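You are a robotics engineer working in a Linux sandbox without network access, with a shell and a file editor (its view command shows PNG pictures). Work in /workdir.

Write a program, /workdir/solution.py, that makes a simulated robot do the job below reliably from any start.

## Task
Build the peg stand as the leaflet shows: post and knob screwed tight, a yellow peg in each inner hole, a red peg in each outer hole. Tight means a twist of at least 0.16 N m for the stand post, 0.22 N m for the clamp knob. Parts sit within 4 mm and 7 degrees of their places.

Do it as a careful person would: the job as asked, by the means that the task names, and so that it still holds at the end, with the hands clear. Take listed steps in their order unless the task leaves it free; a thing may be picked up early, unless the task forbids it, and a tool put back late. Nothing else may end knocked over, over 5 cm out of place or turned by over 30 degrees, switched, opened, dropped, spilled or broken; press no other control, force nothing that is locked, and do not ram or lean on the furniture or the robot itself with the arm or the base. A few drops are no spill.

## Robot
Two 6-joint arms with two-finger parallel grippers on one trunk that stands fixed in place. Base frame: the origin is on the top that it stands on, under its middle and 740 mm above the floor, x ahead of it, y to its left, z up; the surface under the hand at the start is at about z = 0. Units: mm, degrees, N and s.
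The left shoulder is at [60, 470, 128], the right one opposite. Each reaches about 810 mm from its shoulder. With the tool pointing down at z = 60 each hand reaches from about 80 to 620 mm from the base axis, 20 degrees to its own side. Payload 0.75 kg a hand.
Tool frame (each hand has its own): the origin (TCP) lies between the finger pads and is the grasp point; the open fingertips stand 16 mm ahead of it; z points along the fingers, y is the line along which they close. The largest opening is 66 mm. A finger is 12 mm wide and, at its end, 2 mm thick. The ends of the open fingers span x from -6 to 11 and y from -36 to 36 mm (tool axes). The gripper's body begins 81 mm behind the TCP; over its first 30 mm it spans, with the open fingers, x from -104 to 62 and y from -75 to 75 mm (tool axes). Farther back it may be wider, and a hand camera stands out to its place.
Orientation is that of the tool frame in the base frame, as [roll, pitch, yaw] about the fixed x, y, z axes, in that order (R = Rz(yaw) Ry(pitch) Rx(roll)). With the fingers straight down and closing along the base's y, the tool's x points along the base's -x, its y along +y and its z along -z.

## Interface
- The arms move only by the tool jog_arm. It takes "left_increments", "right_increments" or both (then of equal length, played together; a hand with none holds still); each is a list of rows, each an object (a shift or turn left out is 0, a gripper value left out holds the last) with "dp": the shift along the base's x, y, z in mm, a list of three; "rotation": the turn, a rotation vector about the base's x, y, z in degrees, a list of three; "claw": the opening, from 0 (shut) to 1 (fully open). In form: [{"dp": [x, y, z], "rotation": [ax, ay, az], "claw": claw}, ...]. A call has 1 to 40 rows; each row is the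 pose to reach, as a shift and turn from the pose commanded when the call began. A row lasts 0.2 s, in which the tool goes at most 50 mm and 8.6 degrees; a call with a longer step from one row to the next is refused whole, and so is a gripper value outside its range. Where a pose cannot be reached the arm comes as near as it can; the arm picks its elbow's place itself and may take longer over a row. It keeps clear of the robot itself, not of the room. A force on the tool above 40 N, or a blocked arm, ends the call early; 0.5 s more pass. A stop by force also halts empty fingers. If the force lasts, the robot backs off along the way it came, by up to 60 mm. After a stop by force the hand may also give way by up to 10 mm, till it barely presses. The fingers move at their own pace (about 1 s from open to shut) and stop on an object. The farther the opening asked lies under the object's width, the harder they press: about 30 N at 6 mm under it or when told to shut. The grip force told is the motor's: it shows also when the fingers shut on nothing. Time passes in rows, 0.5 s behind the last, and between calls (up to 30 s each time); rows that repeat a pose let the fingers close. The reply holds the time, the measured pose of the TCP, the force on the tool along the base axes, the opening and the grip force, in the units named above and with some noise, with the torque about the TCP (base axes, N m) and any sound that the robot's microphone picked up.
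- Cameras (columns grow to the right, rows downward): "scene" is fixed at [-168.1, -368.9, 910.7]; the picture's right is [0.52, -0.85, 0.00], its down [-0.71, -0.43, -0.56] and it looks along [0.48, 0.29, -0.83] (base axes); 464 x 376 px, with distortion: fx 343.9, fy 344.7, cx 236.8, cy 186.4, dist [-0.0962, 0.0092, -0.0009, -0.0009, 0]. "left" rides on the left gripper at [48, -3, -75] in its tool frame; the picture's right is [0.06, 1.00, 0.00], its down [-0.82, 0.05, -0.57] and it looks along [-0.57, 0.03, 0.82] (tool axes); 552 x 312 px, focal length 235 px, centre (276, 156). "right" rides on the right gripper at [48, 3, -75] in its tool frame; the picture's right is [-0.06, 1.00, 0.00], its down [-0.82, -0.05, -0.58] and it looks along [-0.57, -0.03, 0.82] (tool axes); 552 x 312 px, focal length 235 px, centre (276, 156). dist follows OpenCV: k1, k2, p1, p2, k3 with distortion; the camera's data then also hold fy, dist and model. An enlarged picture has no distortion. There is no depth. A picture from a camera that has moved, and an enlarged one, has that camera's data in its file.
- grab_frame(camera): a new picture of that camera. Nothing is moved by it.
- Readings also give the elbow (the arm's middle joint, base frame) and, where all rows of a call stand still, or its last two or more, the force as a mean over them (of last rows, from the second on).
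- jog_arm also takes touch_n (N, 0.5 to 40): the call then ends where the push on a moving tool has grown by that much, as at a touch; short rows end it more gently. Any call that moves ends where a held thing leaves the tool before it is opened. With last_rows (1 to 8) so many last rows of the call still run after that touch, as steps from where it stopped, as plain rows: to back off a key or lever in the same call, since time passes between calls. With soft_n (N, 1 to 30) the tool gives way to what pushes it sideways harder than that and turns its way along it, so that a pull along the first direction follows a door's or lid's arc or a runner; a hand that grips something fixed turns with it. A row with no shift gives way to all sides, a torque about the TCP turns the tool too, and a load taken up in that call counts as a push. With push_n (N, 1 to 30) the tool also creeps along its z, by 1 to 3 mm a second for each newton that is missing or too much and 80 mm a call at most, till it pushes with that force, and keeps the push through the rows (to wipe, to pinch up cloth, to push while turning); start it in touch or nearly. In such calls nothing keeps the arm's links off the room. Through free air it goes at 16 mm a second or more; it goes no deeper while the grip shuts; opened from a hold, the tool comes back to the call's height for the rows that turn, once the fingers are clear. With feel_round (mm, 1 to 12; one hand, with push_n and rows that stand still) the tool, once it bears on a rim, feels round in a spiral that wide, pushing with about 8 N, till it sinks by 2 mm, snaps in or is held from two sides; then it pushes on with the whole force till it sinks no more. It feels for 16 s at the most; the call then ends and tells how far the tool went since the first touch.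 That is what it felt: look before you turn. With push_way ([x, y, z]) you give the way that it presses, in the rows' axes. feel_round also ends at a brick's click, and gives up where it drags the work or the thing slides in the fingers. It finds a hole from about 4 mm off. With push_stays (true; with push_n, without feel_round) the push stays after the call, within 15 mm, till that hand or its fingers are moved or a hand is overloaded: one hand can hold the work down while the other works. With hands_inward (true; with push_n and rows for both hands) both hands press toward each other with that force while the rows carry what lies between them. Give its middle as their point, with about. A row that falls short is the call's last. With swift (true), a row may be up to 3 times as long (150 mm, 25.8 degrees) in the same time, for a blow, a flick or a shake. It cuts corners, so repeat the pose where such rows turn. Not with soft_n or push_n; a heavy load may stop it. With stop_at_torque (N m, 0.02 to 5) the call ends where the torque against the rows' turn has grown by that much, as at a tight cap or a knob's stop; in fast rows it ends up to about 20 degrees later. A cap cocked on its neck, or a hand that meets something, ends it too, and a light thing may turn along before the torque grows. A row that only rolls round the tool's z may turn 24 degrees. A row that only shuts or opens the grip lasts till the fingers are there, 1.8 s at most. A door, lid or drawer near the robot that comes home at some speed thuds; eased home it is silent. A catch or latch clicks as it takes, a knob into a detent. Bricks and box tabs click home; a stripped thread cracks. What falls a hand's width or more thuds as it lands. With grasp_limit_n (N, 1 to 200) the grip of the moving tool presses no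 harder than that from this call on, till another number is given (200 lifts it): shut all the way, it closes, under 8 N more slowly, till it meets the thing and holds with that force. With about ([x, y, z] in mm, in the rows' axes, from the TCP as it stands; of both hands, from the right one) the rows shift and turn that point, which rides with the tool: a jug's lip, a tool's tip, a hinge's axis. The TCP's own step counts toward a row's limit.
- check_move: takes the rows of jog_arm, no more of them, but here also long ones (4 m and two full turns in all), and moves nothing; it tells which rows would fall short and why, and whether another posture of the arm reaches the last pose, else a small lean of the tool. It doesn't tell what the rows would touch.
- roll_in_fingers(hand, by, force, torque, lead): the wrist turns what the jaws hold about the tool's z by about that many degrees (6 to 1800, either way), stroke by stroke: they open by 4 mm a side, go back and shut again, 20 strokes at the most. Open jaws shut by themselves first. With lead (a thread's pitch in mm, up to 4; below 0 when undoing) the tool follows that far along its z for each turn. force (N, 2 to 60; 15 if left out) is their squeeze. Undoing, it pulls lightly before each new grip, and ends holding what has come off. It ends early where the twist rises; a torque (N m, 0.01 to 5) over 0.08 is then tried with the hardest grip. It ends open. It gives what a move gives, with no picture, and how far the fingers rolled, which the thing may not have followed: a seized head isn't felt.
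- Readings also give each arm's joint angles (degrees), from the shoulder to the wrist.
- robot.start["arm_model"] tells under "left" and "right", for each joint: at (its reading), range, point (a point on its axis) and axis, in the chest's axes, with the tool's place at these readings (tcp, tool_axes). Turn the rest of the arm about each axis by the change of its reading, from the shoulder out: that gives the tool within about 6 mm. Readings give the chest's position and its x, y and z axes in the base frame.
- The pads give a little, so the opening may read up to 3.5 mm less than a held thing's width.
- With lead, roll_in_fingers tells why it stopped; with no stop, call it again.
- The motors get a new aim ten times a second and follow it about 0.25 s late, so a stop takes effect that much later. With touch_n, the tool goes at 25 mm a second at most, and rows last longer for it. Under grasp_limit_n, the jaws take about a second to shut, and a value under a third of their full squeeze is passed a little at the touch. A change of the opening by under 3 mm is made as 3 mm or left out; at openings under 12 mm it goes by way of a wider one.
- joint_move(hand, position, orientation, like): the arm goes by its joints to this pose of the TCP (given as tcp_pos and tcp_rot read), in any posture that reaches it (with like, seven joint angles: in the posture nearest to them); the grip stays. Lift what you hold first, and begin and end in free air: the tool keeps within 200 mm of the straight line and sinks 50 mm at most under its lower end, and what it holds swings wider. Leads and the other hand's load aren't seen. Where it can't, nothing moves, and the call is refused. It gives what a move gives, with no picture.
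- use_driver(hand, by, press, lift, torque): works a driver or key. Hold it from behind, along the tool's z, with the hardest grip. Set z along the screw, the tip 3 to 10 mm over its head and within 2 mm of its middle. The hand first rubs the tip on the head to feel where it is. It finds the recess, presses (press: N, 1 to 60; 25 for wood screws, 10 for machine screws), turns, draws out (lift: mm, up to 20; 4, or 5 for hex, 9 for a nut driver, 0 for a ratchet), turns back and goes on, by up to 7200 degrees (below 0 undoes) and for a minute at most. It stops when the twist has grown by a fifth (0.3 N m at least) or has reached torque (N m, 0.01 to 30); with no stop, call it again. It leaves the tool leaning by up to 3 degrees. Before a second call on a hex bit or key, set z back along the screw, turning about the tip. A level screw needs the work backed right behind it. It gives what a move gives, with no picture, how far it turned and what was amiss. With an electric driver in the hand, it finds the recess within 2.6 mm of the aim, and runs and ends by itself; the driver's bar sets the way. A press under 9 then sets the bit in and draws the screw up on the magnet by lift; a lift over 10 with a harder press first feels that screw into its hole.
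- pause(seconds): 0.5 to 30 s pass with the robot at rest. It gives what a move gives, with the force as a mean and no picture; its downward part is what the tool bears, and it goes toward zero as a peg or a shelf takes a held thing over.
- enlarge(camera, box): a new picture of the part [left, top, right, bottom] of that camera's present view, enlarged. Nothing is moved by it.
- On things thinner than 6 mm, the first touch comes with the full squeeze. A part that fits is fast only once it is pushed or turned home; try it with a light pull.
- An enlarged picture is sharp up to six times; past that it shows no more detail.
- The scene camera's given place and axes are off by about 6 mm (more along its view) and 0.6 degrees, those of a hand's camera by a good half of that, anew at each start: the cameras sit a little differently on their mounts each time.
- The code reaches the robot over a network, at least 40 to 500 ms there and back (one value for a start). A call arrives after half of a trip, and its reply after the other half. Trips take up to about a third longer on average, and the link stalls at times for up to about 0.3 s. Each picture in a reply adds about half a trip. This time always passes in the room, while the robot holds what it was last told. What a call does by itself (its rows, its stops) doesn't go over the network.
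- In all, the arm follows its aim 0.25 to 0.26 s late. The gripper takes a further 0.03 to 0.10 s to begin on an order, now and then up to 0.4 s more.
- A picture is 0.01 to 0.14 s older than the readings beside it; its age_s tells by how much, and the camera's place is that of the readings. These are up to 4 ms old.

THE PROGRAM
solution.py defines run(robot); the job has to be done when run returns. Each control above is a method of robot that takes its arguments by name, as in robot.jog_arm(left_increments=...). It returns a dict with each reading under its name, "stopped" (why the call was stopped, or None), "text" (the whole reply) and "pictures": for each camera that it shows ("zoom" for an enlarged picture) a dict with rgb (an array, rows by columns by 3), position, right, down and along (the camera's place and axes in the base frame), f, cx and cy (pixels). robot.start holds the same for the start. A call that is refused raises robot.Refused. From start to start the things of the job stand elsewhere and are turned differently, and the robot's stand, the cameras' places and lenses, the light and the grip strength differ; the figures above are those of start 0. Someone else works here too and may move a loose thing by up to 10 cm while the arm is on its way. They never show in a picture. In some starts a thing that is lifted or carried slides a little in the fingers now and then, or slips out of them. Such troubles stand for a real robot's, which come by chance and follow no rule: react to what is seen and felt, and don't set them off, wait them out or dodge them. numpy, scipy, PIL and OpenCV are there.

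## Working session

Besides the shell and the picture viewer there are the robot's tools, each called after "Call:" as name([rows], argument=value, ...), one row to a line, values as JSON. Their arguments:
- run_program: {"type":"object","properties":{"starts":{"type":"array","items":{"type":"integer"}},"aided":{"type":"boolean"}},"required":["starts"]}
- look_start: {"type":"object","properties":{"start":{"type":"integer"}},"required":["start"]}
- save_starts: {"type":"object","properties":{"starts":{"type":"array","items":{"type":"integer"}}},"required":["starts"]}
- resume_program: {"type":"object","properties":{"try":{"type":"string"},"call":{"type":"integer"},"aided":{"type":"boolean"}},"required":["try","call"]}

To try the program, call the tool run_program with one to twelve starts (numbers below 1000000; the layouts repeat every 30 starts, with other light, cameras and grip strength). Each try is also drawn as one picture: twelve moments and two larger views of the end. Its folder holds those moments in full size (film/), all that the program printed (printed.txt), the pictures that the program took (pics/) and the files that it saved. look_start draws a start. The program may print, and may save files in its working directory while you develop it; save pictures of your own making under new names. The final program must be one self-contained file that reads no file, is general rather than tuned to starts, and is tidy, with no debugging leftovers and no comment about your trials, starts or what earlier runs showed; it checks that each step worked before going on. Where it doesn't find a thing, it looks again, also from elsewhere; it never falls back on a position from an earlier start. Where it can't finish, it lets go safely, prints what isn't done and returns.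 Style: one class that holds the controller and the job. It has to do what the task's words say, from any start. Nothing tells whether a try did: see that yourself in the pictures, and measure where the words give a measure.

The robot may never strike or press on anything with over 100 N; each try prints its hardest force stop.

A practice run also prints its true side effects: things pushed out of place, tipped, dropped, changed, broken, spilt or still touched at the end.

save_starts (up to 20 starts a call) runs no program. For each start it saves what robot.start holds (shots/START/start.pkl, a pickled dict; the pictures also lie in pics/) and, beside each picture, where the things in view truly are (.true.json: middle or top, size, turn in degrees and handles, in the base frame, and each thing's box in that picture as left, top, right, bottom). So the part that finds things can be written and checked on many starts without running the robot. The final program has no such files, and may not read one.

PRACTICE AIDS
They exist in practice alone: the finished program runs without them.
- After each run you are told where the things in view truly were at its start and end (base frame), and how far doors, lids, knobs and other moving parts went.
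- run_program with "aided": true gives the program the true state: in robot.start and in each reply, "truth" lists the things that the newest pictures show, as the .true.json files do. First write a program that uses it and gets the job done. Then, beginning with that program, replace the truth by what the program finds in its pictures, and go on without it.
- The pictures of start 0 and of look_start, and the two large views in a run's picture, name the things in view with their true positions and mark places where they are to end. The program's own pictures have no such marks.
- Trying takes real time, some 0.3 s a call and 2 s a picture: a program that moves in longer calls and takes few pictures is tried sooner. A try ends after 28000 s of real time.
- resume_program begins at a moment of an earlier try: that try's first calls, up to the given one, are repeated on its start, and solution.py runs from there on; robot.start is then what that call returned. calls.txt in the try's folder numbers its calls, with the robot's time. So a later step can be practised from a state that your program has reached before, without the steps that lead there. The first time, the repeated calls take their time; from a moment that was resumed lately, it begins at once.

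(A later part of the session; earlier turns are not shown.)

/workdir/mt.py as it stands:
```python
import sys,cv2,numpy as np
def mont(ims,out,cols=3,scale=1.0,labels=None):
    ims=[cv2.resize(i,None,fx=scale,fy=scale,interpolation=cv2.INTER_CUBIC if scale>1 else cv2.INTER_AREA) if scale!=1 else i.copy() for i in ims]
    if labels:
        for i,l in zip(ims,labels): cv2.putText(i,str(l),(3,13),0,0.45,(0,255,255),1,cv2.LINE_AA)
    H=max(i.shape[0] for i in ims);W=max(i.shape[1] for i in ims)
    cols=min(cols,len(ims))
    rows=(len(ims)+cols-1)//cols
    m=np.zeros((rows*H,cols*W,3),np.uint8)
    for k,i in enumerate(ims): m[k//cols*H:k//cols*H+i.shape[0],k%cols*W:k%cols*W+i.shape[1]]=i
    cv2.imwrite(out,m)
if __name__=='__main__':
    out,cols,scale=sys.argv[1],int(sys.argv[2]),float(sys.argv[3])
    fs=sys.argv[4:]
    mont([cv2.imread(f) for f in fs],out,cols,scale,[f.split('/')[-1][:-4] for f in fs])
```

Call:
run_program(starts=[60,64,68,72,73,77,82,71,75,76], aided=true)

```text
start 60: the program ran to its end; ended at 1668 s after 804 calls; force stops 0; side effects: none; picture: runs/036_start60/film.png
truly, at the start (base frame, mm): weighted foot middle [201.0, -35.0, 28.0], turned 25.0 degrees; arm hub middle [485.0, -194.0, 25.0], turned 166.0 degrees; peg arm middle [205.0, 163.0, 10.0], turned -53.0 degrees; yellow hanging peg middle [211.0, -197.0, 46.0], turned -96.0 degrees; red hanging peg middle [200.0, -296.0, 46.0], turned -96.0 degrees; peg arm middle [311.0, 236.0, 27.0], turned -96.0 degrees; yellow hanging peg middle [270.0, -254.0, 46.0], turned -96.0 degrees; red hanging peg middle [206.0, -246.0, 46.0], turned -96.0 degrees; peg arm middle [370.0, 230.0, 27.0], turned -96.0 degrees; yellow hanging peg middle [259.0,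 -353.0, 46.0], turned -96.0 degrees; red hanging peg middle [276.0, -204.0, 46.0], turned -96.0 degrees; peg arm middle [431.0, 296.0, 17.0], turned 85.0 degrees; yellow hanging peg middle [194.0, -346.0, 46.0], turned -96.0 degrees; red hanging peg middle [265.0, -303.0, 46.0], turned -96.0 degrees; stand post middle [412.0, -165.0, 22.0], turned -158.0 degrees; clamp knob middle [381.0, -296.0, 18.0], turned -96.0 degrees
truly, at the end (base frame, mm): weighted foot middle [272.0, -32.0, 28.0], turned 23.0 degrees; arm hub middle [272.0, -32.0, 251.0], turned -147.0 degrees; peg arm middle [205.0, -73.0, 252.0], turned -149.0 degrees; yellow hanging peg middle [233.0, 32.0, 252.0], turned -132.0 degrees; red hanging peg middle [203.0, -297.0, 46.0], turned -97.0 degrees; peg arm middle [231.0, 35.0, 252.0], turned 121.0 degrees; yellow hanging peg middle [337.0, 7.0, 248.0], turned 66.0 degrees; red hanging peg middle [209.0, -247.0, 46.0], turned -97.0 degrees; peg arm middle [340.0, 9.0, 252.0], turned 31.0 degrees; yellow hanging peg middle [262.0, -354.0, 46.0], turned -97.0 degrees; red hanging peg middle [280.0, -205.0, 46.0], turned -97.0 degrees; peg arm middle [315.0, -98.0, 252.0], turned -57.0 degrees; yellow hanging peg middle [197.0, -346.0, 46.0], turned -97.0 degrees; red hanging peg middle [268.0, -304.0, 46.0], turned -97.0 degrees; stand post middle [272.0, -32.0, 157.0], turned -136.0 degrees; clamp knob middle [272.0, -32.0, 278.0], turned 65.0 degrees
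Trying again: the yellow 3 does not sit in its place.
Trying again: the yellow 1 does not sit in its place.
Trying again: the yellow 1 does not sit in its place.
Trying again: the yellow 1 does not sit in its place.
Trying again: the yellow 1 does not sit in its place.
Trying again: the yellow 1 is not where it was.
stopped

start 64: the program ran to its end; ended at 1083 s after 609 calls; force stops 0; side effects: none; picture: runs/036_start64/film.png
truly, at the start (base frame, mm): weighted foot middle [250.0, 10.0, 28.0], turned -13.0 degrees; arm hub middle [385.0, -78.0, 25.0], turned -171.0 degrees; peg arm middle [206.0, 201.0, 21.0], turned -163.0 degrees; yellow hanging peg middle [200.0, -200.0, 46.0], turned -99.0 degrees; red hanging peg middle [183.0, -299.0, 46.0], turned -99.0 degrees; peg arm middle [249.0, 310.0, 11.0], turned -154.0 degrees; yellow hanging peg middle [256.0, -260.0, 46.0], turned -99.0 degrees; red hanging peg middle [192.0, -250.0, 46.0], turned -99.0 degrees; peg arm middle [381.0, 217.0, 27.0], turned -99.0 degrees; yellow hanging peg middle [239.0, -359.0, 46.0], turned -99.0 degrees; red hanging peg middle [264.0, -211.0, 46.0], turned -99.0 degrees; peg arm middle [494.0, 261.0, 25.0], turned -155.0 degrees; yellow hanging peg middle [175.0, -348.0, 46.0], turned -99.0 degrees; red hanging peg middle [248.0, -310.0, 46.0], turned -99.0 degrees; stand post middle [320.0, -213.0, 22.0], turned -179.0 degrees; clamp knob middle [364.0, -309.0, 18.0], turned -99.0 degrees
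truly, at the end (base frame, mm): weighted foot middle [262.0, -25.0, 28.0], turned -18.0 degrees; arm hub middle [262.0, -25.0, 251.0], turned 105.0 degrees; peg arm middle [337.0, -3.0, 252.0], turned 16.0 degrees; yellow hanging peg middle [283.0, -98.0, 266.0], turned -29.0 degrees; red hanging peg middle [185.0, -293.0, 46.0], turned -100.0 degrees; peg arm middle [283.0, -101.0, 252.0], turned -74.0 degrees; yellow hanging peg middle [257.0, -255.0, 46.0], turned -100.0 degrees; red hanging peg middle [193.0, -244.0, 46.0], turned -100.0 degrees; peg arm middle [185.0, -45.0, 252.0], turned -165.0 degrees; yellow hanging peg middle [240.0, -353.0, 46.0], turned -100.0 degrees; red hanging peg middle [265.0, -206.0, 46.0], turned -100.0 degrees; peg arm middle [241.0, 51.0, 252.0], turned 106.0 degrees; yellow hanging peg middle [176.0, -342.0, 46.0], turned -100.0 degrees; red hanging peg middle [249.0, -304.0, 46.0], turned -100.0 degrees; stand post middle [262.0, -25.0, 157.0], turned -30.0 degrees; clamp knob middle [262.0, -25.0, 278.0], turned 51.0 degrees
Trying again: it found no way there; nothing moved.
Trying again: the knob is not rightly between the fingers.
Trying again: the knob is not rightly between the fingers.
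Trying again: the yellow 3 is not where it was.
Trying again: cannot get hold of the yellow 3.
Trying again: cannot get hold of the yellow 3.
stopped

start 68: the program ran to its end; ended at 1060 s after 586 calls; force stops 0; side effects: drip yellow1 is still touched; picture: runs/036_start68/film.png
truly, at the start (base frame, mm): weighted foot middle [174.0, 10.0, 28.0], turned -73.0 degrees; arm hub middle [437.0, 44.0, 25.0], turned 147.0 degrees; peg arm middle [237.0, 340.0, 26.0], turned -85.0 degrees; yellow hanging peg middle [227.0, -151.0, 46.0], turned -90.0 degrees; red hanging peg middle [227.0, -251.0, 46.0], turned -90.0 degrees; peg arm middle [337.0, 391.0, 15.0], turned 1.0 degrees; yellow hanging peg middle [292.0, -201.0, 46.0], turned -90.0 degrees; red hanging peg middle [227.0, -201.0, 46.0], turned -90.0 degrees; peg arm middle [337.0, 291.0, 27.0], turned -90.0 degrees; yellow hanging peg middle [293.0, -301.0, 46.0], turned -90.0 degrees; red hanging peg middle [292.0, -151.0, 46.0], turned -90.0 degrees; peg arm middle [464.0, 313.0, 15.0], turned -90.0 degrees; yellow hanging peg middle [228.0, -301.0, 46.0], turned -90.0 degrees; red hanging peg middle [292.0, -251.0, 46.0], turned -90.0 degrees; stand post middle [474.0, -88.0, 19.0], turned -122.0 degrees; clamp knob middle [407.0, -231.0, 18.0], turned -90.0 degrees
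truly, at the end (base frame, mm): weighted foot middle [247.0, 83.0, 28.0], turned -95.0 degrees; arm hub middle [247.0, 82.0, 251.0], turned 93.0 degrees; peg arm middle [253.0, 4.0, 252.0], turned -85.0 degrees; yellow hanging peg middle [232.0, -159.0, 46.0], turned -90.0 degrees; red hanging peg middle [232.0, -259.0, 46.0], turned -90.0 degrees; peg arm middle [168.0, 78.0, 252.0], turned -177.0 degrees; yellow hanging peg middle [343.0, -2.0, 325.0], turned -152.0 degrees; red hanging peg middle [232.0, -209.0, 46.0], turned -90.0 degrees; peg arm middle [244.0, 161.0, 252.0], turned 92.0 degrees; yellow hanging peg middle [297.0, -309.0, 46.0], turned -90.0 degrees; red hanging peg middle [297.0, -159.0, 46.0], turned -90.0 degrees; peg arm middle [325.0, 89.0, 252.0], turned 5.0 degrees; yellow hanging peg middle [232.0, -309.0, 46.0], turned -90.0 degrees; red hanging peg middle [297.0, -259.0, 46.0], turned -90.0 degrees; stand post middle [247.0, 83.0, 157.0], turned -119.0 degrees; clamp knob middle [247.0, 83.0, 278.0], turned 49.0 degrees
Trying again: the right arm was held up on its way.
Trying again: the knob is not rightly between the fingers.
Trying again: the left arm was held up on its way.
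Trying again: the yellow 3 does not sit in its place.
Trying again: the yellow 3 does not go in.
Trying again: the yellow 3 does not go in.
stopped

start 72: the program ran to its end; ended at 965 s after 465 calls; force stops 1, the hardest at 40 N; side effects: none; picture: runs/036_start72/film.png
truly, at the start (base frame, mm): weighted foot middle [314.0, -30.0, 28.0], turned 79.0 degrees; arm hub middle [388.0, 109.0, 25.0], turned -77.0 degrees; peg arm middle [197.0, 158.0, 10.0], turned 10.0 degrees; yellow hanging peg middle [220.0, -193.0, 46.0], turned -94.0 degrees; red hanging peg middle [213.0, -293.0, 46.0], turned -94.0 degrees; peg arm middle [203.0, 323.0, 14.0], turned -95.0 degrees; yellow hanging peg middle [281.0, -248.0, 46.0], turned -94.0 degrees; red hanging peg middle [217.0, -243.0, 46.0], turned -94.0 degrees; peg arm middle [337.0, 259.0, 27.0], turned 131.0 degrees; yellow hanging peg middle [274.0, -348.0, 46.0], turned -94.0 degrees; red hanging peg middle [285.0, -198.0, 46.0], turned -94.0 degrees; peg arm middle [461.0, 307.0, 14.0], turned -96.0 degrees; yellow hanging peg middle [209.0, -343.0, 46.0], turned -94.0 degrees; red hanging peg middle [278.0, -298.0, 46.0], turned -94.0 degrees; stand post middle [339.0, -218.0, 131.0], turned 76.0 degrees; clamp knob middle [341.0, -292.0, 18.0], turned -129.0 degrees
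truly, at the end (base frame, mm): weighted foot middle [259.0, 84.0, 28.0], turned 78.0 degrees; arm hub middle [259.0, 84.0, 251.0], turned 29.0 degrees; peg arm middle [297.0, 16.0, 250.0], turned -61.0 degrees; yellow hanging peg middle [220.0, -192.0, 46.0], turned -94.0 degrees; red hanging peg middle [212.0, -292.0, 46.0], turned -94.0 degrees; peg arm middle [327.0, 123.0, 250.0], turned 29.0 degrees; yellow hanging peg middle [281.0, -247.0, 46.0], turned -94.0 degrees; red hanging peg middle [216.0, -242.0, 46.0], turned -94.0 degrees; peg arm middle [220.0, 153.0, 250.0], turned 119.0 degrees; yellow hanging peg middle [273.0, -346.0, 46.0], turned -94.0 degrees; red hanging peg middle [285.0, -197.0, 46.0], turned -94.0 degrees; peg arm middle [190.0, 46.0, 250.0], turned -151.0 degrees; yellow hanging peg middle [208.0, -341.0, 46.0], turned -94.0 degrees; red hanging peg middle [277.0, -297.0, 46.0], turned -94.0 degrees; stand post middle [259.0, 84.0, 157.0], turned 83.0 degrees; clamp knob middle [337.0, -292.0, 18.0], turned -140.0 degrees
Trying again: the arm 4 lies otherwise in the hand than planned.
Trying again: the left arm was held up on its way.
Trying again: the arm 4 is not where it was.
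Trying again: it found no way there; nothing moved.
Trying again: it found no way there; nothing moved.
Trying again: the knob is not rightly between the fingers.
stopped

start 73: the program ran to its end; ended at 1204 s after 642 calls; force stops 0; side effects: none; picture: runs/036_start73/film.png
truly, at the start (base frame, mm): weighted foot middle [285.0, -38.0, 28.0], turned 75.0 degrees; arm hub middle [446.0, -16.0, 25.0], turned 14.0 degrees; peg arm middle [140.0, 253.0, 15.0], turned -90.0 degrees; yellow hanging peg middle [231.0, -196.0, 46.0], turned -88.0 degrees; red hanging peg middle [234.0, -296.0, 46.0], turned -88.0 degrees; peg arm middle [277.0, 121.0, 15.0], turned 1.0 degrees; yellow hanging peg middle [297.0, -244.0, 46.0], turned -88.0 degrees; red hanging peg middle [233.0, -246.0, 46.0], turned -88.0 degrees; peg arm middle [463.0, 286.0, 15.0], turned 129.0 degrees; yellow hanging peg middle [301.0, -344.0, 46.0], turned -88.0 degrees; red hanging peg middle [296.0, -194.0, 46.0], turned -88.0 degrees; peg arm middle [351.0, 289.0, 26.0], turned -55.0 degrees; yellow hanging peg middle [236.0, -346.0, 46.0], turned -88.0 degrees; red hanging peg middle [299.0, -294.0, 46.0], turned -88.0 degrees; stand post middle [460.0, -101.0, 21.0], turned -75.0 degrees; clamp knob middle [413.0, -270.0, 18.0], turned -88.0 degrees
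truly, at the end (base frame, mm): weighted foot middle [251.0, -37.0, 28.0], turned 70.0 degrees; arm hub middle [251.0, -37.0, 251.0], turned 24.0 degrees; peg arm middle [178.0, -68.0, 252.0], turned -156.0 degrees; yellow hanging peg middle [231.0, -198.0, 46.0], turned -88.0 degrees; red hanging peg middle [234.0, -298.0, 46.0], turned -88.0 degrees; peg arm middle [323.0, -6.0, 252.0], turned 23.0 degrees; yellow hanging peg middle [220.0, 33.0, 273.0], turned 159.0 degrees; red hanging peg middle [233.0, -248.0, 46.0], turned -88.0 degrees; peg arm middle [219.0, 35.0, 252.0], turned 114.0 degrees; yellow hanging peg middle [301.0, -346.0, 46.0], turned -88.0 degrees; red hanging peg middle [296.0, -196.0, 46.0], turned -88.0 degrees; peg arm middle [283.0, -109.0, 252.0], turned -66.0 degrees; yellow hanging peg middle [236.0, -348.0, 46.0], turned -88.0 degrees; red hanging peg middle [299.0, -296.0, 46.0], turned -88.0 degrees; stand post middle [251.0, -37.0, 157.0], turned -111.0 degrees; clamp knob middle [251.0, -37.0, 278.0], turned 134.0 degrees
Trying again: the hub is not where it was.
Trying again: the knob is not rightly between the fingers.
Trying again: the yellow 3 does not sit in its place.
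Trying again: the yellow 3 is not where it was.
Trying again: cannot get hold of the yellow 3.
Trying again: cannot get hold of the yellow 3.
stopped

start 77: the program ran to its end; ended at 964 s after 550 calls; force stops 0; side effects: drip yellow0 is still touched; picture: runs/036_start77/film.png
truly, at the start (base frame, mm): weighted foot middle [234.0, 51.0, 28.0], turned -115.0 degrees; arm hub middle [536.0, -79.0, 23.0], turned -173.0 degrees; peg arm middle [220.0, 234.0, 10.0], turned -8.0 degrees; yellow hanging peg middle [233.0, -118.0, 46.0], turned -91.0 degrees; red hanging peg middle [232.0, -218.0, 46.0], turned -91.0 degrees; peg arm middle [479.0, 355.0, 15.0], turned -98.0 degrees; yellow hanging peg middle [298.0, -168.0, 46.0], turned -91.0 degrees; red hanging peg middle [233.0, -168.0, 46.0], turned -91.0 degrees; peg arm middle [304.0, 395.0, 25.0], turned -97.0 degrees; yellow hanging peg middle [297.0, -268.0, 46.0], turned -91.0 degrees; red hanging peg middle [298.0, -118.0, 46.0], turned -91.0 degrees; peg arm middle [408.0, 322.0, 27.0], turned -91.0 degrees; yellow hanging peg middle [232.0, -268.0, 46.0], turned -91.0 degrees; red hanging peg middle [297.0, -218.0, 46.0], turned -91.0 degrees; stand post middle [412.0, -67.0, 22.0], turned -45.0 degrees; clamp knob middle [412.0, -199.0, 18.0], turned -91.0 degrees
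truly, at the end (base frame, mm): weighted foot middle [239.0, 148.0, 28.0], turned 177.0 degrees; arm hub middle [239.0, 148.0, 251.0], turned 155.0 degrees; peg arm middle [310.0, 115.0, 252.0], turned -25.0 degrees; yellow hanging peg middle [177.0, -44.0, 326.0], turned -145.0 degrees; red hanging peg middle [233.0, -221.0, 46.0], turned -91.0 degrees; peg arm middle [275.0, 218.0, 252.0], turned 62.0 degrees; yellow hanging peg middle [298.0, -172.0, 46.0], turned -91.0 degrees; red hanging peg middle [233.0, -171.0, 46.0], turned -91.0 degrees; peg arm middle [209.0, 76.0, 252.0], turned -112.0 degrees; yellow hanging peg middle [297.0, -272.0, 46.0], turned -91.0 degrees; red hanging peg middle [299.0, -122.0, 46.0], turned -91.0 degrees; peg arm middle [169.0, 184.0, 252.0], turned 152.0 degrees; yellow hanging peg middle [232.0, -271.0, 46.0], turned -91.0 degrees; red hanging peg middle [298.0, -222.0, 46.0], turned -91.0 degrees; stand post middle [239.0, 148.0, 157.0], turned 121.0 degrees; clamp knob middle [239.0, 148.0, 278.0], turned 115.0 degrees
Trying again: the right arm was held up on its way.
Trying again: the knob is not rightly between the fingers.
Trying again: the knob is not rightly between the fingers.
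Trying again: the knob is not rightly between the fingers.
Trying again: the yellow 3 does not go in.
Trying again: the yellow 3 does not go in.
stopped

start 82: the program ran to its end; ended at 1011 s after 554 calls; force stops 2, the hardest at 51 N; side effects: drip arm3 is still touched; picture: runs/036_start82/film.png
truly, at the start (base frame, mm): weighted foot middle [216.0, -28.0, 28.0], turned -19.0 degrees; arm hub middle [380.0, 47.0, 25.0], turned 150.0 degrees; peg arm middle [324.0, 130.0, 15.0], turned 16.0 degrees; yellow hanging peg middle [282.0, -188.0, 46.0], turned -86.0 degrees; red hanging peg middle [288.0, -288.0, 46.0], turned -86.0 degrees; peg arm middle [247.0, 313.0, 10.0], turned -8.0 degrees; yellow hanging peg middle [350.0, -234.0, 46.0], turned -86.0 degrees; red hanging peg middle [285.0, -238.0, 46.0], turned -86.0 degrees; peg arm middle [364.0, 259.0, 27.0], turned -86.0 degrees; yellow hanging peg middle [356.0, -334.0, 46.0], turned -86.0 degrees; red hanging peg middle [347.0, -184.0, 46.0], turned -86.0 degrees; peg arm middle [424.0, 263.0, 27.0], turned -86.0 degrees; yellow hanging peg middle [291.0, -338.0, 46.0], turned -86.0 degrees; red hanging peg middle [353.0, -284.0, 46.0], turned -86.0 degrees; stand post middle [547.0, -56.0, 19.0], turned -17.0 degrees; clamp knob middle [466.0, -257.0, 18.0], turned -86.0 degrees
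truly, at the end (base frame, mm): weighted foot middle [300.0, 122.0, 28.0], turned -15.0 degrees; arm hub middle [300.0, 122.0, 251.0], turned 35.0 degrees; peg arm middle [344.0, 57.0, 252.0], turned -55.0 degrees; yellow hanging peg middle [285.0, -178.0, 46.0], turned -87.0 degrees; red hanging peg middle [290.0, -278.0, 46.0], turned -87.0 degrees; peg arm middle [364.0, 167.0, 252.0], turned 35.0 degrees; yellow hanging peg middle [352.0, -225.0, 46.0], turned -87.0 degrees; red hanging peg middle [287.0, -228.0, 46.0], turned -87.0 degrees; peg arm middle [254.0, 186.0, 252.0], turned 125.0 degrees; yellow hanging peg middle [357.0, -324.0, 46.0], turned -87.0 degrees; red hanging peg middle [349.0, -175.0, 46.0], turned -87.0 degrees; peg arm middle [234.0, 79.0, 257.0], turned -147.0 degrees; yellow hanging peg middle [293.0, -328.0, 46.0], turned -87.0 degrees; red hanging peg middle [355.0, -275.0, 46.0], turned -87.0 degrees; stand post middle [300.0, 122.0, 157.0], turned -117.0 degrees; clamp knob middle [300.0, 122.0, 278.0], turned -170.0 degrees
Trying again: the knob is not rightly between the fingers.
Trying again: the knob is not rightly between the fingers.
Trying again: the knob is not rightly between the fingers.
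Trying again: the knob is not rightly between the fingers.
Trying again: the knob is not rightly between the fingers.
Trying again: the knob is not rightly between the fingers.
stopped

start 71: the program ran to its end; ended at 1180 s after 610 calls; force stops 0; side effects: none; picture: runs/036_start71/film.png
truly, at the start (base frame, mm): weighted foot middle [175.0, 26.0, 27.0], turned 110.0 degrees; arm hub middle [479.0, -3.0, 25.0], turned -28.0 degrees; peg arm middle [204.0, 228.0, 23.0], turned -53.0 degrees; yellow hanging peg middle [219.0, -195.0, 46.0], turned -94.0 degrees; red hanging peg middle [212.0, -295.0, 46.0], turned -94.0 degrees; peg arm middle [301.0, 241.0, 27.0], turned -94.0 degrees; yellow hanging peg middle [281.0, -250.0, 46.0], turned -94.0 degrees; red hanging peg middle [216.0, -245.0, 46.0], turned -94.0 degrees; peg arm middle [338.0, 166.0, 26.0], turned 88.0 degrees; yellow hanging peg middle [273.0, -350.0, 46.0], turned -94.0 degrees; red hanging peg middle [284.0, -200.0, 46.0], turned -94.0 degrees; peg arm middle [497.0, 245.0, 15.0], turned 87.0 degrees; yellow hanging peg middle [209.0, -345.0, 46.0], turned -94.0 degrees; red hanging peg middle [277.0, -300.0, 46.0], turned -94.0 degrees; stand post middle [469.0, -120.0, 21.0], turned -114.0 degrees; clamp knob middle [393.0, -288.0, 18.0], turned -94.0 degrees
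truly, at the end (base frame, mm): weighted foot middle [261.0, -28.0, 28.0], turned 109.0 degrees; arm hub middle [260.0, -28.0, 251.0], turned -62.0 degrees; peg arm middle [329.0, 10.0, 252.0], turned 30.0 degrees; yellow hanging peg middle [222.0, -195.0, 46.0], turned -94.0 degrees; red hanging peg middle [214.0, -295.0, 46.0], turned -94.0 degrees; peg arm middle [222.0, 41.0, 251.0], turned 119.0 degrees; yellow hanging peg middle [223.0, 38.0, 272.0], turned 163.0 degrees; red hanging peg middle [218.0, -245.0, 46.0], turned -94.0 degrees; peg arm middle [190.0, -64.0, 252.0], turned -154.0 degrees; yellow hanging peg middle [275.0, -349.0, 46.0], turned -94.0 degrees; red hanging peg middle [287.0, -200.0, 46.0], turned -94.0 degrees; peg arm middle [297.0, -98.0, 252.0], turned -62.0 degrees; yellow hanging peg middle [211.0, -344.0, 46.0], turned -94.0 degrees; red hanging peg middle [279.0, -300.0, 46.0], turned -94.0 degrees; stand post middle [261.0, -28.0, 157.0], turned -134.0 degrees; clamp knob middle [261.0, -28.0, 278.0], turned 43.0 degrees
Trying again: the yellow 2 is not where it was.
Trying again: cannot get hold of the yellow 2.
Trying again: cannot get hold of the yellow 2.
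Trying again: cannot get hold of the yellow 2.
Trying again: cannot get hold of the yellow 2.
Trying again: cannot get hold of the yellow 2.
stopped

start 75: the program ran to its end; ended at 1380 s after 688 calls; force stops 0; side effects: none; picture: runs/036_start75/film.png
truly, at the start (base frame, mm): weighted foot middle [309.0, -19.0, 28.0], turned -25.0 degrees; arm hub middle [483.0, 18.0, 25.0], turned 128.0 degrees; peg arm middle [207.0, 283.0, 11.0], turned 173.0 degrees; yellow hanging peg middle [257.0, -169.0, 46.0], turned -92.0 degrees; red hanging peg middle [254.0, -269.0, 46.0], turned -92.0 degrees; peg arm middle [525.0, 289.0, 15.0], turned 102.0 degrees; yellow hanging peg middle [321.0, -221.0, 46.0], turned -92.0 degrees; red hanging peg middle [256.0, -219.0, 46.0], turned -92.0 degrees; peg arm middle [413.0, 306.0, 26.0], turned -165.0 degrees; yellow hanging peg middle [318.0, -321.0, 46.0], turned -92.0 degrees; red hanging peg middle [322.0, -171.0, 46.0], turned -92.0 degrees; peg arm middle [303.0, 173.0, 15.0], turned 179.0 degrees; yellow hanging peg middle [253.0, -319.0, 46.0], turned -92.0 degrees; red hanging peg middle [319.0, -271.0, 46.0], turned -92.0 degrees; stand post middle [370.0, -178.0, 131.0], turned 3.0 degrees; clamp knob middle [421.0, -245.0, 18.0], turned 103.0 degrees
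truly, at the end (base frame, mm): weighted foot middle [297.0, -53.0, 28.0], turned -28.0 degrees; arm hub middle [297.0, -53.0, 251.0], turned 113.0 degrees; peg arm middle [224.0, -83.0, 252.0], turned -157.0 degrees; yellow hanging peg middle [258.0, -178.0, 46.0], turned -92.0 degrees; red hanging peg middle [256.0, -278.0, 46.0], turned -91.0 degrees; peg arm middle [266.0, 20.0, 252.0], turned 113.0 degrees; yellow hanging peg middle [267.0, 17.0, 278.0], turned 171.0 degrees; red hanging peg middle [257.0, -228.0, 46.0], turned -91.0 degrees; peg arm middle [326.0, -125.0, 252.0], turned -68.0 degrees; yellow hanging peg middle [319.0, -329.0, 46.0], turned -91.0 degrees; red hanging peg middle [323.0, -180.0, 46.0], turned -91.0 degrees; peg arm middle [369.0, -22.0, 252.0], turned 23.0 degrees; yellow hanging peg middle [254.0, -328.0, 46.0], turned -91.0 degrees; red hanging peg middle [321.0, -279.0, 46.0], turned -91.0 degrees; stand post middle [297.0, -53.0, 157.0], turned 3.0 degrees; clamp knob middle [297.0, -53.0, 278.0], turned 23.0 degrees
Trying again: the knob is not rightly between the fingers.
Trying again: the knob is not rightly between the fingers.
Trying again: the yellow 2 does not sit in its place.
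Trying again: the yellow 2 does not sit in its place.
Trying again: the yellow 2 is not where it was.
Trying again: cannot get hold of the yellow 2.
stopped

start 76: the program ran to its end; ended at 554 s after 304 calls; force stops 0; side effects: none; picture: runs/036_start76/film.png
truly, at the start (base frame, mm): weighted foot middle [236.0, 37.0, 28.0], turned -50.0 degrees; arm hub middle [487.0, 27.0, 25.0], turned -32.0 degrees; peg arm middle [225.0, 212.0, 10.0], turned -3.0 degrees; yellow hanging peg middle [254.0, -131.0, 46.0], turned -92.0 degrees; red hanging peg middle [251.0, -231.0, 46.0], turned -92.0 degrees; peg arm middle [177.0, 319.0, 15.0], turned -70.0 degrees; yellow hanging peg middle [317.0, -183.0, 46.0], turned -92.0 degrees; red hanging peg middle [252.0, -181.0, 46.0], turned -92.0 degrees; peg arm middle [368.0, 353.0, 23.0], turned 67.0 degrees; yellow hanging peg middle [314.0, -283.0, 46.0], turned -92.0 degrees; red hanging peg middle [319.0, -133.0, 46.0], turned -92.0 degrees; peg arm middle [441.0, 372.0, 25.0], turned -96.0 degrees; yellow hanging peg middle [249.0, -281.0, 46.0], turned -92.0 degrees; red hanging peg middle [316.0, -233.0, 46.0], turned -92.0 degrees; stand post middle [520.0, -67.0, 20.0], turned 96.0 degrees; clamp knob middle [431.0, -216.0, 18.0], turned -92.0 degrees
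truly, at the end (base frame, mm): weighted foot middle [294.0, 117.0, 28.0], turned -45.0 degrees; arm hub middle [294.0, 118.0, 251.0], turned -61.0 degrees; peg arm middle [363.0, 155.0, 250.0], turned 29.0 degrees; yellow hanging peg middle [256.0, -126.0, 46.0], turned -92.0 degrees; red hanging peg middle [253.0, -226.0, 46.0], turned -92.0 degrees; peg arm middle [177.0, 319.0, 15.0], turned -70.0 degrees; yellow hanging peg middle [319.0, -178.0, 46.0], turned -92.0 degrees; red hanging peg middle [254.0, -176.0, 46.0], turned -92.0 degrees; peg arm middle [224.0, 80.0, 250.0], turned -151.0 degrees; yellow hanging peg middle [316.0, -278.0, 46.0], turned -92.0 degrees; red hanging peg middle [321.0, -128.0, 46.0], turned -92.0 degrees; peg arm middle [445.0, 375.0, 25.0], turned -96.0 degrees; yellow hanging peg middle [251.0, -276.0, 46.0], turned -92.0 degrees; red hanging peg middle [317.0, -228.0, 46.0], turned -92.0 degrees; stand post middle [294.0, 117.0, 157.0], turned -145.0 degrees; clamp knob middle [433.0, -211.0, 18.0], turned -92.0 degrees
Trying again: the arm 4 is not rightly between the fingers.
Trying again: the arm 4 is not rightly between the fingers.
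Trying again: the arm 4 is not rightly between the fingers.
Trying again: the arm 4 is not rightly between the fingers.
Trying again: the arm 4 is not rightly between the fingers.
Trying again: the arm 4 is not rightly between the fingers.
stopped
```

```bash
cd /workdir; ./sm 036 | sed -E 's/is not rightly between the fingers/GRIP/g; s/does not sit in its place@check_seat/SEAT/g; s/is not where it was@lose/LOST/g; s/!!the /!/g; s/cannot get hold of the/NOHOLD/g'
```

```text
== 036_start60: 27:slide 36:down 43:slide 60:P 96:screw 158:H 189:A 225:A 260:A 295:A 332:K 377:screw 491:slide 514:Y 558:!yellow 3 SEAT 559:Y 588:Y 628:!yellow 1 SEAT 629:Y 672:!yellow 1 SEAT 673:Y 715:!yellow 1 SEAT 716:Y 759:!yellow 1 SEAT 760:Y 803:!yellow 1 LOST 804:seek yellow 1 
== 036_start64: 27:slide 43:P 57:!!it found no way there; nothing moved@_answer 59:P 79:screw 139:H 172:A 220:A 258:A 294:A 328:K 340:!knob GRIP@grip 342:K 372:screw 412:!knob GRIP@grip 414:screw 497:slide 523:Y 573:!yellow 3 LOST 574:seek yellow 3 607:Y 607:!!NOHOLD yellow 3@any_pick 608:Y 608:!!NOHOLD yellow 3@any_pick 609:Y 
== 036_start68: 27:slide 42:P 55:!right arm was held up on its way@travel 57:P 82:screw 141:H 172:A 204:A 238:A 273:A 304:K 315:!knob GRIP@grip 317:K 348:screw 445:slide 451:TROUBLE the left arm was held up on its way ['slide 452:slide 474:Y 517:!yellow 3 SEAT 518:Y 556:!yellow 3 does not go in@insert 558:Y 584:!yellow 3 does not go in@insert 586:Y 
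== 036_start71: 27:slide 37:down 44:slide 61:P 99:screw 166:H 204:A 256:A 294:A 326:A 362:K 396:screw 503:slide 528:Y 576:!yellow 2 LOST 577:seek yellow 2 605:Y 605:!!NOHOLD yellow 2@any_pick 606:Y 606:!!NOHOLD yellow 2@any_pick 607:Y 607:!!NOHOLD yellow 2@any_pick 608:Y 608:!!NOHOLD yellow 2@any_pick 609:Y 609:!!NOHOLD yellow 2@any_pick 610:Y 
== 036_start72: 27:slide 39:down 46:slide 61:P 93:screw 156:H 194:A 224:!arm 4 lies otherwise in the hand than planned@measure 227:A 255:!left arm was held up on its way@travel 259:A 271:!arm 4 LOST 272:seek arm 4 276:A 336:A 350:!!it found no way there; nothing moved@_answer 352:A 354:!!it found no way there; nothing moved@_answer 356:A 376:A 419:A 451:K 463:!knob GRIP@grip 465:K 
== 036_start73: 27:slide 36:down 42:slide 56:P 92:screw 152:H 158:!hub LOST 159:seek hub 163:H 200:A 257:A 288:A 325:A 362:K 373:!knob GRIP@grip 375:K 405:screw 493:slide 514:Y 557:!yellow 3 SEAT 558:Y 600:!yellow 3 LOST 601:seek yellow 3 640:Y 640:!!NOHOLD yellow 3@any_pick 641:Y 641:!!NOHOLD yellow 3@any_pick 642:Y 
== 036_start75: 27:slide 37:down 45:slide 59:P 96:screw 158:H 188:A 218:A 254:A 290:A 325:K 336:!knob GRIP@grip 338:K 347:!knob GRIP@grip 349:K 385:screw 484:slide 505:Y 552:!yellow 2 SEAT 553:Y 591:!yellow 2 SEAT 592:Y 639:!yellow 2 LOST 640:seek yellow 2 687:Y 687:!!NOHOLD yellow 2@any_pick 688:Y 
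== 036_start76: 27:slide 44:P 72:screw 144:H 174:A 206:A 240:A 250:!arm 4 GRIP@grip 252:A 260:!arm 4 GRIP@grip 262:A 270:!arm 4 GRIP@grip 272:A 280:!arm 4 GRIP@grip 282:A 290:!arm 4 GRIP@grip 292:A 302:!arm 4 GRIP@grip 304:A 
== 036_start77: 27:slide 42:P 76:screw 132:H 144:!right arm was held up on its way@travel 146:H 163:A 201:A 234:A 267:A 306:K 317:!knob GRIP@grip 319:K 327:!knob GRIP@grip 329:K 338:!knob GRIP@grip 340:K 367:screw 454:slide 477:Y 520:!yellow 3 does not go in@insert 522:Y 548:!yellow 3 does not go in@insert 550:Y 
== 036_start82: 27:slide 37:down 45:slide 54:down 60:slide 78:P 115:screw 176:H 208:A 241:A 272:A 314:A 348:K 359:!knob GRIP@grip 361:K 369:!knob GRIP@grip 371:K 379:!knob GRIP@grip 381:K 389:!knob GRIP@grip 391:K 399:!knob GRIP@grip 401:K 428:screw 552:!knob GRIP@grip 554:screw 
```

```bash
cd /workdir && for r in 60 64 68 71 72 73 75 77 82; do echo -n "$r: "; awk '/PICK knob/{printf " P(w%s t%s)",$9,$NF; on=1} /STEP screw .*knob/{printf " S"} /STEP slide/{on=0} on&&/jaws . 0 ->/{printf " %s",$7}' runs/036_start$r/log.txt; echo; done;  ./lg 036_start76 240 262 150 | grep -E "PICK|true|jaws . 0|see"; ./lg 036_start82 352 360 150
```

```text
60:  P(w31.8 t40) 29.8 S 30.8 31.4 31.3 31.3 31.1 30.0 30.1 31.0 31.1 31.0 31.4 29.5
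64:  P(w31.8 t40) 44.4 P(w31.8 t40) 29.4 S 31.5 29.9 45.1 S 29.9 31.1 29.9 29.9 30.6 31.3 31.3 30.1 29.7
68:  P(w31.8 t40) 44.4 P(w31.8 t40) 29.6 S 30.0 30.3 31.4 30.0 31.1 31.1 30.0 31.4 31.1 29.6
71:  P(w31.8 t40) 30.2 S 30.7 29.9 30.7 31.2 31.2 29.9 30.9 31.2 30.9 29.9
72:  P(w31.8 t40) 44.4
73:  P(w31.8 t40) 44.4 P(w31.8 t40) 29.6 S 30.4 30.4 31.3 31.0 29.9 30.4 31.3 31.0 29.6
75:  P(w31.8 t50) 44.5 P(w31.8 t50) 44.2 P(w31.8 t50) 29.6 S 31.2 30.4 29.9 30.2 31.2 31.2 30.4 30.7 30.9 29.6
77:  P(w31.8 t40) 45.0 P(w31.8 t40) 27.0 P(w31.8 t40) 25.0 P(w31.8 t50) 29.6 S 30.4 31.2 29.9 31.2 31.5 30.7 30.9 31.5 29.4
82:  P(w31.8 t50) 44.5 P(w31.8 t50) 44.5 P(w31.8 t50) 44.5 P(w31.8 t50) 44.5 P(w31.8 t50) 44.5 P(w31.8 t50) 29.6 S 30.0 31.2 31.2 30.4 31.2 30.8 30.8 31.2 31.2 25.1 29.3 0.0 20.5 S
[240 466s] see r f466 chi 4 post:74 hub:85 arm1:83 arm2:86 arm3:86 mat [88, 88, 88]
[240 466s] arm 1 true [363. 155. 250.] tilt 3 yaw 29 err [3. -2.1 0.4] dtilt -0.2
[240 466s] hub true [294. 118. 251.] tilt 0 yaw -61 err [2.5 -3.1 0.2] dtilt 0.3 | tip [-0.1 0.1 0.] lean [3. 0.1] sd [0.3 0.9 0.5]
[240 466s] PICK arm 4 left cost 0.0 w 27 T [43.8 0. 0.9] tilt 10
[245 481s] see l f385 chi 2 arm4:87 mat [84, 85, 87]
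[245 481s] arm 4 true [177. 319. 15.] tilt 180 yaw -70 err [3.8 -1.8 -18.4] dtilt -179.8
[247 483s] see l f328 chi 0 arm4:87 mat [85, 85]
[247 483s] arm 4 true [177. 319. 15.] tilt 180 yaw -70 err [3.8 -1.9 -18.5] dtilt -179.8
[249 487s] jaws l 0 -> 0.0 25.8
[252 490s] see s f458 chi 7 foot:79 post:82 hub:83 knob:85 y1:78 y2:77 y3:75 y4:72 r1:79 r2:68 r3:73 r4:79 arm1:88 arm2:88 arm3:83 mat [82, 65, 61, 83
[252 490s] PICK arm 4 left cost 0.0 w 27 T [43.8 0. 0.9] tilt 10
[255 493s] see l f388 chi 1 arm4:88 mat [86, 85, 87]
[255 493s] arm 4 true [177. 319. 15.] tilt 180 yaw -70 err [3.5 -2. -18.5] dtilt -179.8
[257 495s] see l f327 chi 0 arm4:87 mat [87, 86]
[257 495s] arm 4 true [177. 319. 15.] tilt 180 yaw -70 err [3.4 -2.1 -18.6] dtilt -179.7
[259 499s] jaws l 0 -> 0.0 23.1
[262 502s] see s f458 chi 2 foot:79 post:83 hub:83 knob:85 y1:79 y2:77 y3:75 y4:74 r1:79 r2:68 r3:69 r4:77 arm1:89 arm2:88 arm3:83 mat [83, 66, 60, 84
[262 502s] PICK arm 4 left cost 0.0 w 27 T [43.8 0. 0.9] tilt 10
[352 645s] travel r pick [8.1 51.3 52.1 39.8 108.2 -129.] calls 2 miss 6.6 cpu 0.1
[353 645s] see r f654 chi 3 knob:82 mat [84]
[353 645s] knob true [469. -249. 18.] tilt 0 yaw -87 err [4.3 0.3 1.8] dtilt 0.4
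[354 647s] glide r [-17.9 17.2 -25.7] err [0.8 2.3 -1.] [0.1 0.4 0.2] F [15.1 1.8 -3.7] 
[355 647s] see r f540 chi 2 foot:86 knob:84 mat [88, 86]
[355 647s] knob true [469. -249. 18.] tilt 0 yaw -87 err [3.8 0.3 1.4] dtilt 0.1
[356 649s] glide r [-11.5 8.4 -12.] err [-0.2 0.6 1.6] [0.1 -0.4 0.3] F [12.7 2. -3.4] 
[357 650s] glide r [0.2 -0.6 -1.6] err [0.5 -0.2 0.3] [0.1 0.3 -0.4] F [-11.7 -2.1 1.] 
[358 651s] jaws r 0 -> 44.5 32.8
[359 653s] jaws r 47.9 -> 48.3 0.1
[359 653s] TROUBLE the knob is not rightly between the fingers ['fit_part', 'pick', 'pick', 'grip']
[360 654s] glide r [21.3 -22.2 25.6] err [0.5 -2.8 -0.7] [-0.5 0.2 -0.2] F [-13.4 -0.5 0.7] 
```

```bash
cd /workdir && sed -n '/^def lay_down/,/^def find_part/p' src/f_find.py; ./lg 036_start72 194 276 140 | grep -E "PICK|INSERT|PUT|arm 4 true|TROUBLE|<j|jaws . 0"; python mt.py v/m2.png 3 0.9 runs/036_start76/o/024{5,7}.jpg $(ls runs/036_start72/o/0{19[5-9],2[0-2]?}.jpg 2>/dev/null | head -7)
```

```text
def lay_down(model, T, known):
    """The pose in which a part comes to rest when it is let down from T."""
    middle, points = carry(T, model.middle), carry(T, model.skin)
    supports = [(m, pose()) for m in (MAT, *RAILS)] + [other for other in known if 0 < height_under(middle[None], [other]) < 60]
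    slopes = np.c_[np.ones(len(points)), points[:, :2] - middle[:2]]
    rise, dx, dy = linprog([1, 0, 0], -slopes, points[:, 2] - height_under(points, supports),
                           bounds=[(None, None), *[(-0.25, 0.25)] * 2]).x
    return pose(middle + rise * Z, turn([dy, -dx, 0])) @ pose(-middle) @ T


def test_pose(views, kind, T, sd, known):
    """Fits a part to the pictures from a guess of its pose, and marks the fit from 0 to 1."""
    model, world, sights = SHAPES[kind], Record(nodes={}, cov=np.zeros((0, 0))), []
    part = put(world, "part", None, T, np.zeros(6), model)
    loosen(world, "part", sd)
    for i, stored in enumerate(views):
        view = Record(**{**vars(stored), "camera": i, "screens": stored.robot + [(None, *other) for other in known]})
        put(world, i, None, view.pose, spread(1.0, 0.05))
        sight = sighting(view, "part", model)
        find_edges(world, sight, None, {})
        if sight.edges is not None and sight.edges.share > 0.25:
            sights.append(sight)
    sights = sorted(sights, key=lambda s: -len(s.edges.points) * s.edges.share)[:5]
    delta, cov, surprise = fit(world, sights, least=0.3)
    absorb(world, delta, cov)
    fitting, count, coloured, outer = 0.0, 15, 0, 8
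    for edges, view in [(s.edges, s.view) for s in sights if s.edges is not None]:
        aside = edges.normals * (1.5 + 1.5 * edges.scale[:, None])
        inside, outside = (sample(view.colours[COLOUR[kind]], (edges.pixels + s * aside)[:, None]) for s in (-1, 1))
        fitting, count = fitting + edges.trust.sum(), count + len(edges.trust)
        coloured, outer = coloured + ((inside - outside)[edges.outer] > 0.08).sum(), outer + edges.outer.sum()
    return Record(mark=min(fitting / count - surprise / 1000, coloured / outer + 0.1), T=part.T, cov=world.cov[part.at, part.at])


def find_part(views, kind, known, least):
[194 418s] PICK arm 4 left cost 3.4 w 11.3 T [43. -7. -6.] tilt 0
[204 440s] arm 4 true [460. 308. 14.] tilt 38 yaw -97 err [2.9 -0.3 -0.4] dtilt -0.2
[206 443s] arm 4 true [460. 308. 14.] tilt 38 yaw -97 err [3.4 -0.2 -0.1] dtilt -0.8
[210 451s] jaws l 0 -> 10.5 24.1
[212 454s] arm 4 true [464. 308. 75.] tilt 38 yaw -98 err [-4.1 -0.2 -2.7] dtilt -0.3
[213 454s] arm 4 true [464. 308. 75.] tilt 38 yaw -98 err [3.6 2.6 -8.3] dtilt -0.3
[213 454s] INSERT arm 4 left hub 1 cost 0.1
[217 464s] arm 4 true [186. 50. 298.] tilt 1 yaw -176 err [6.4 -6.8 -5.9] dtilt -0.2
[218 464s] arm 4 true [186. 50. 298.] tilt 1 yaw -176 err [13.9 -13. -5.9] dtilt -0.2
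[221 472s] arm 4 true [186. 51. 298.] tilt 1 yaw -176 err [13.4 -13.7 -5.5] dtilt -0.1
[222 472s] arm 4 true [186. 51. 298.] tilt 1 yaw -176 err [13.2 -13.4 -5.8] dtilt -0.2
[223 472s] arm 4 true [186. 51. 298.] tilt 1 yaw -176 err [22.6 -16. -5.7] dtilt -0.2
[224 472s] arm 4 true [186. 51. 298.] tilt 1 yaw -176 err [22.7 -16. -5.7] dtilt -0.2
[224 472s] TROUBLE the arm 4 lies otherwise in the hand than planned ['fit_part', 'insert', 'insert', 'measure']
[225 477s] jaws l 0 -> 10.5 23.9
[237 504s] arm 4 true [311. -82. 205.] tilt 61 yaw 153 err [21.7 -13.6 -10.8] dtilt -0.1
[238 504s] arm 4 true [311. -82. 205.] tilt 61 yaw 153 err [26.3 -18.9 -5.2] dtilt 4.2
[238 504s] PICK arm 4 right cost 0.0 w 27 T [52.1 0. 2.4] tilt 40
[246 519s] arm 4 true [311. -82. 205.] tilt 61 yaw 153 err [26.2 -19.2 -5.3] dtilt 4.2
[248 522s] arm 4 true [316. -79. 205.] tilt 61 yaw 153 err [26.4 -19.2 -5.6] dtilt 4.5
[252 534s] jaws r 0 -> 24.3 24.2
[255 543s] <jog_arm> stopped in row 2 (left hand): the force on the tool passed its limit at 40 N (the readings are from after the stop) (ha
[255 543s] TROUBLE the left arm was held up on its way ['fit_part', 'regrip', 'pick', 'pick', 'park', 'travel', 'travel']
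[257 546s] jaws r 0 -> 12.9 24.0
[259 548s] INSERT arm 4 right hub 1 cost 0.1
[260 552s] <jog_arm> stopped in row 5 (left hand): the held thing left the tool; the commanded pose is now the measured one heard: thud | st
[271 578s] TROUBLE the arm 4 is not where it was ['fit_part', 'insert', 'insert', 'check_hold', 'lose']
[276 590s] PICK arm 4 right cost 0.4 w 27 T [89. 0. -19.5] tilt 180
```

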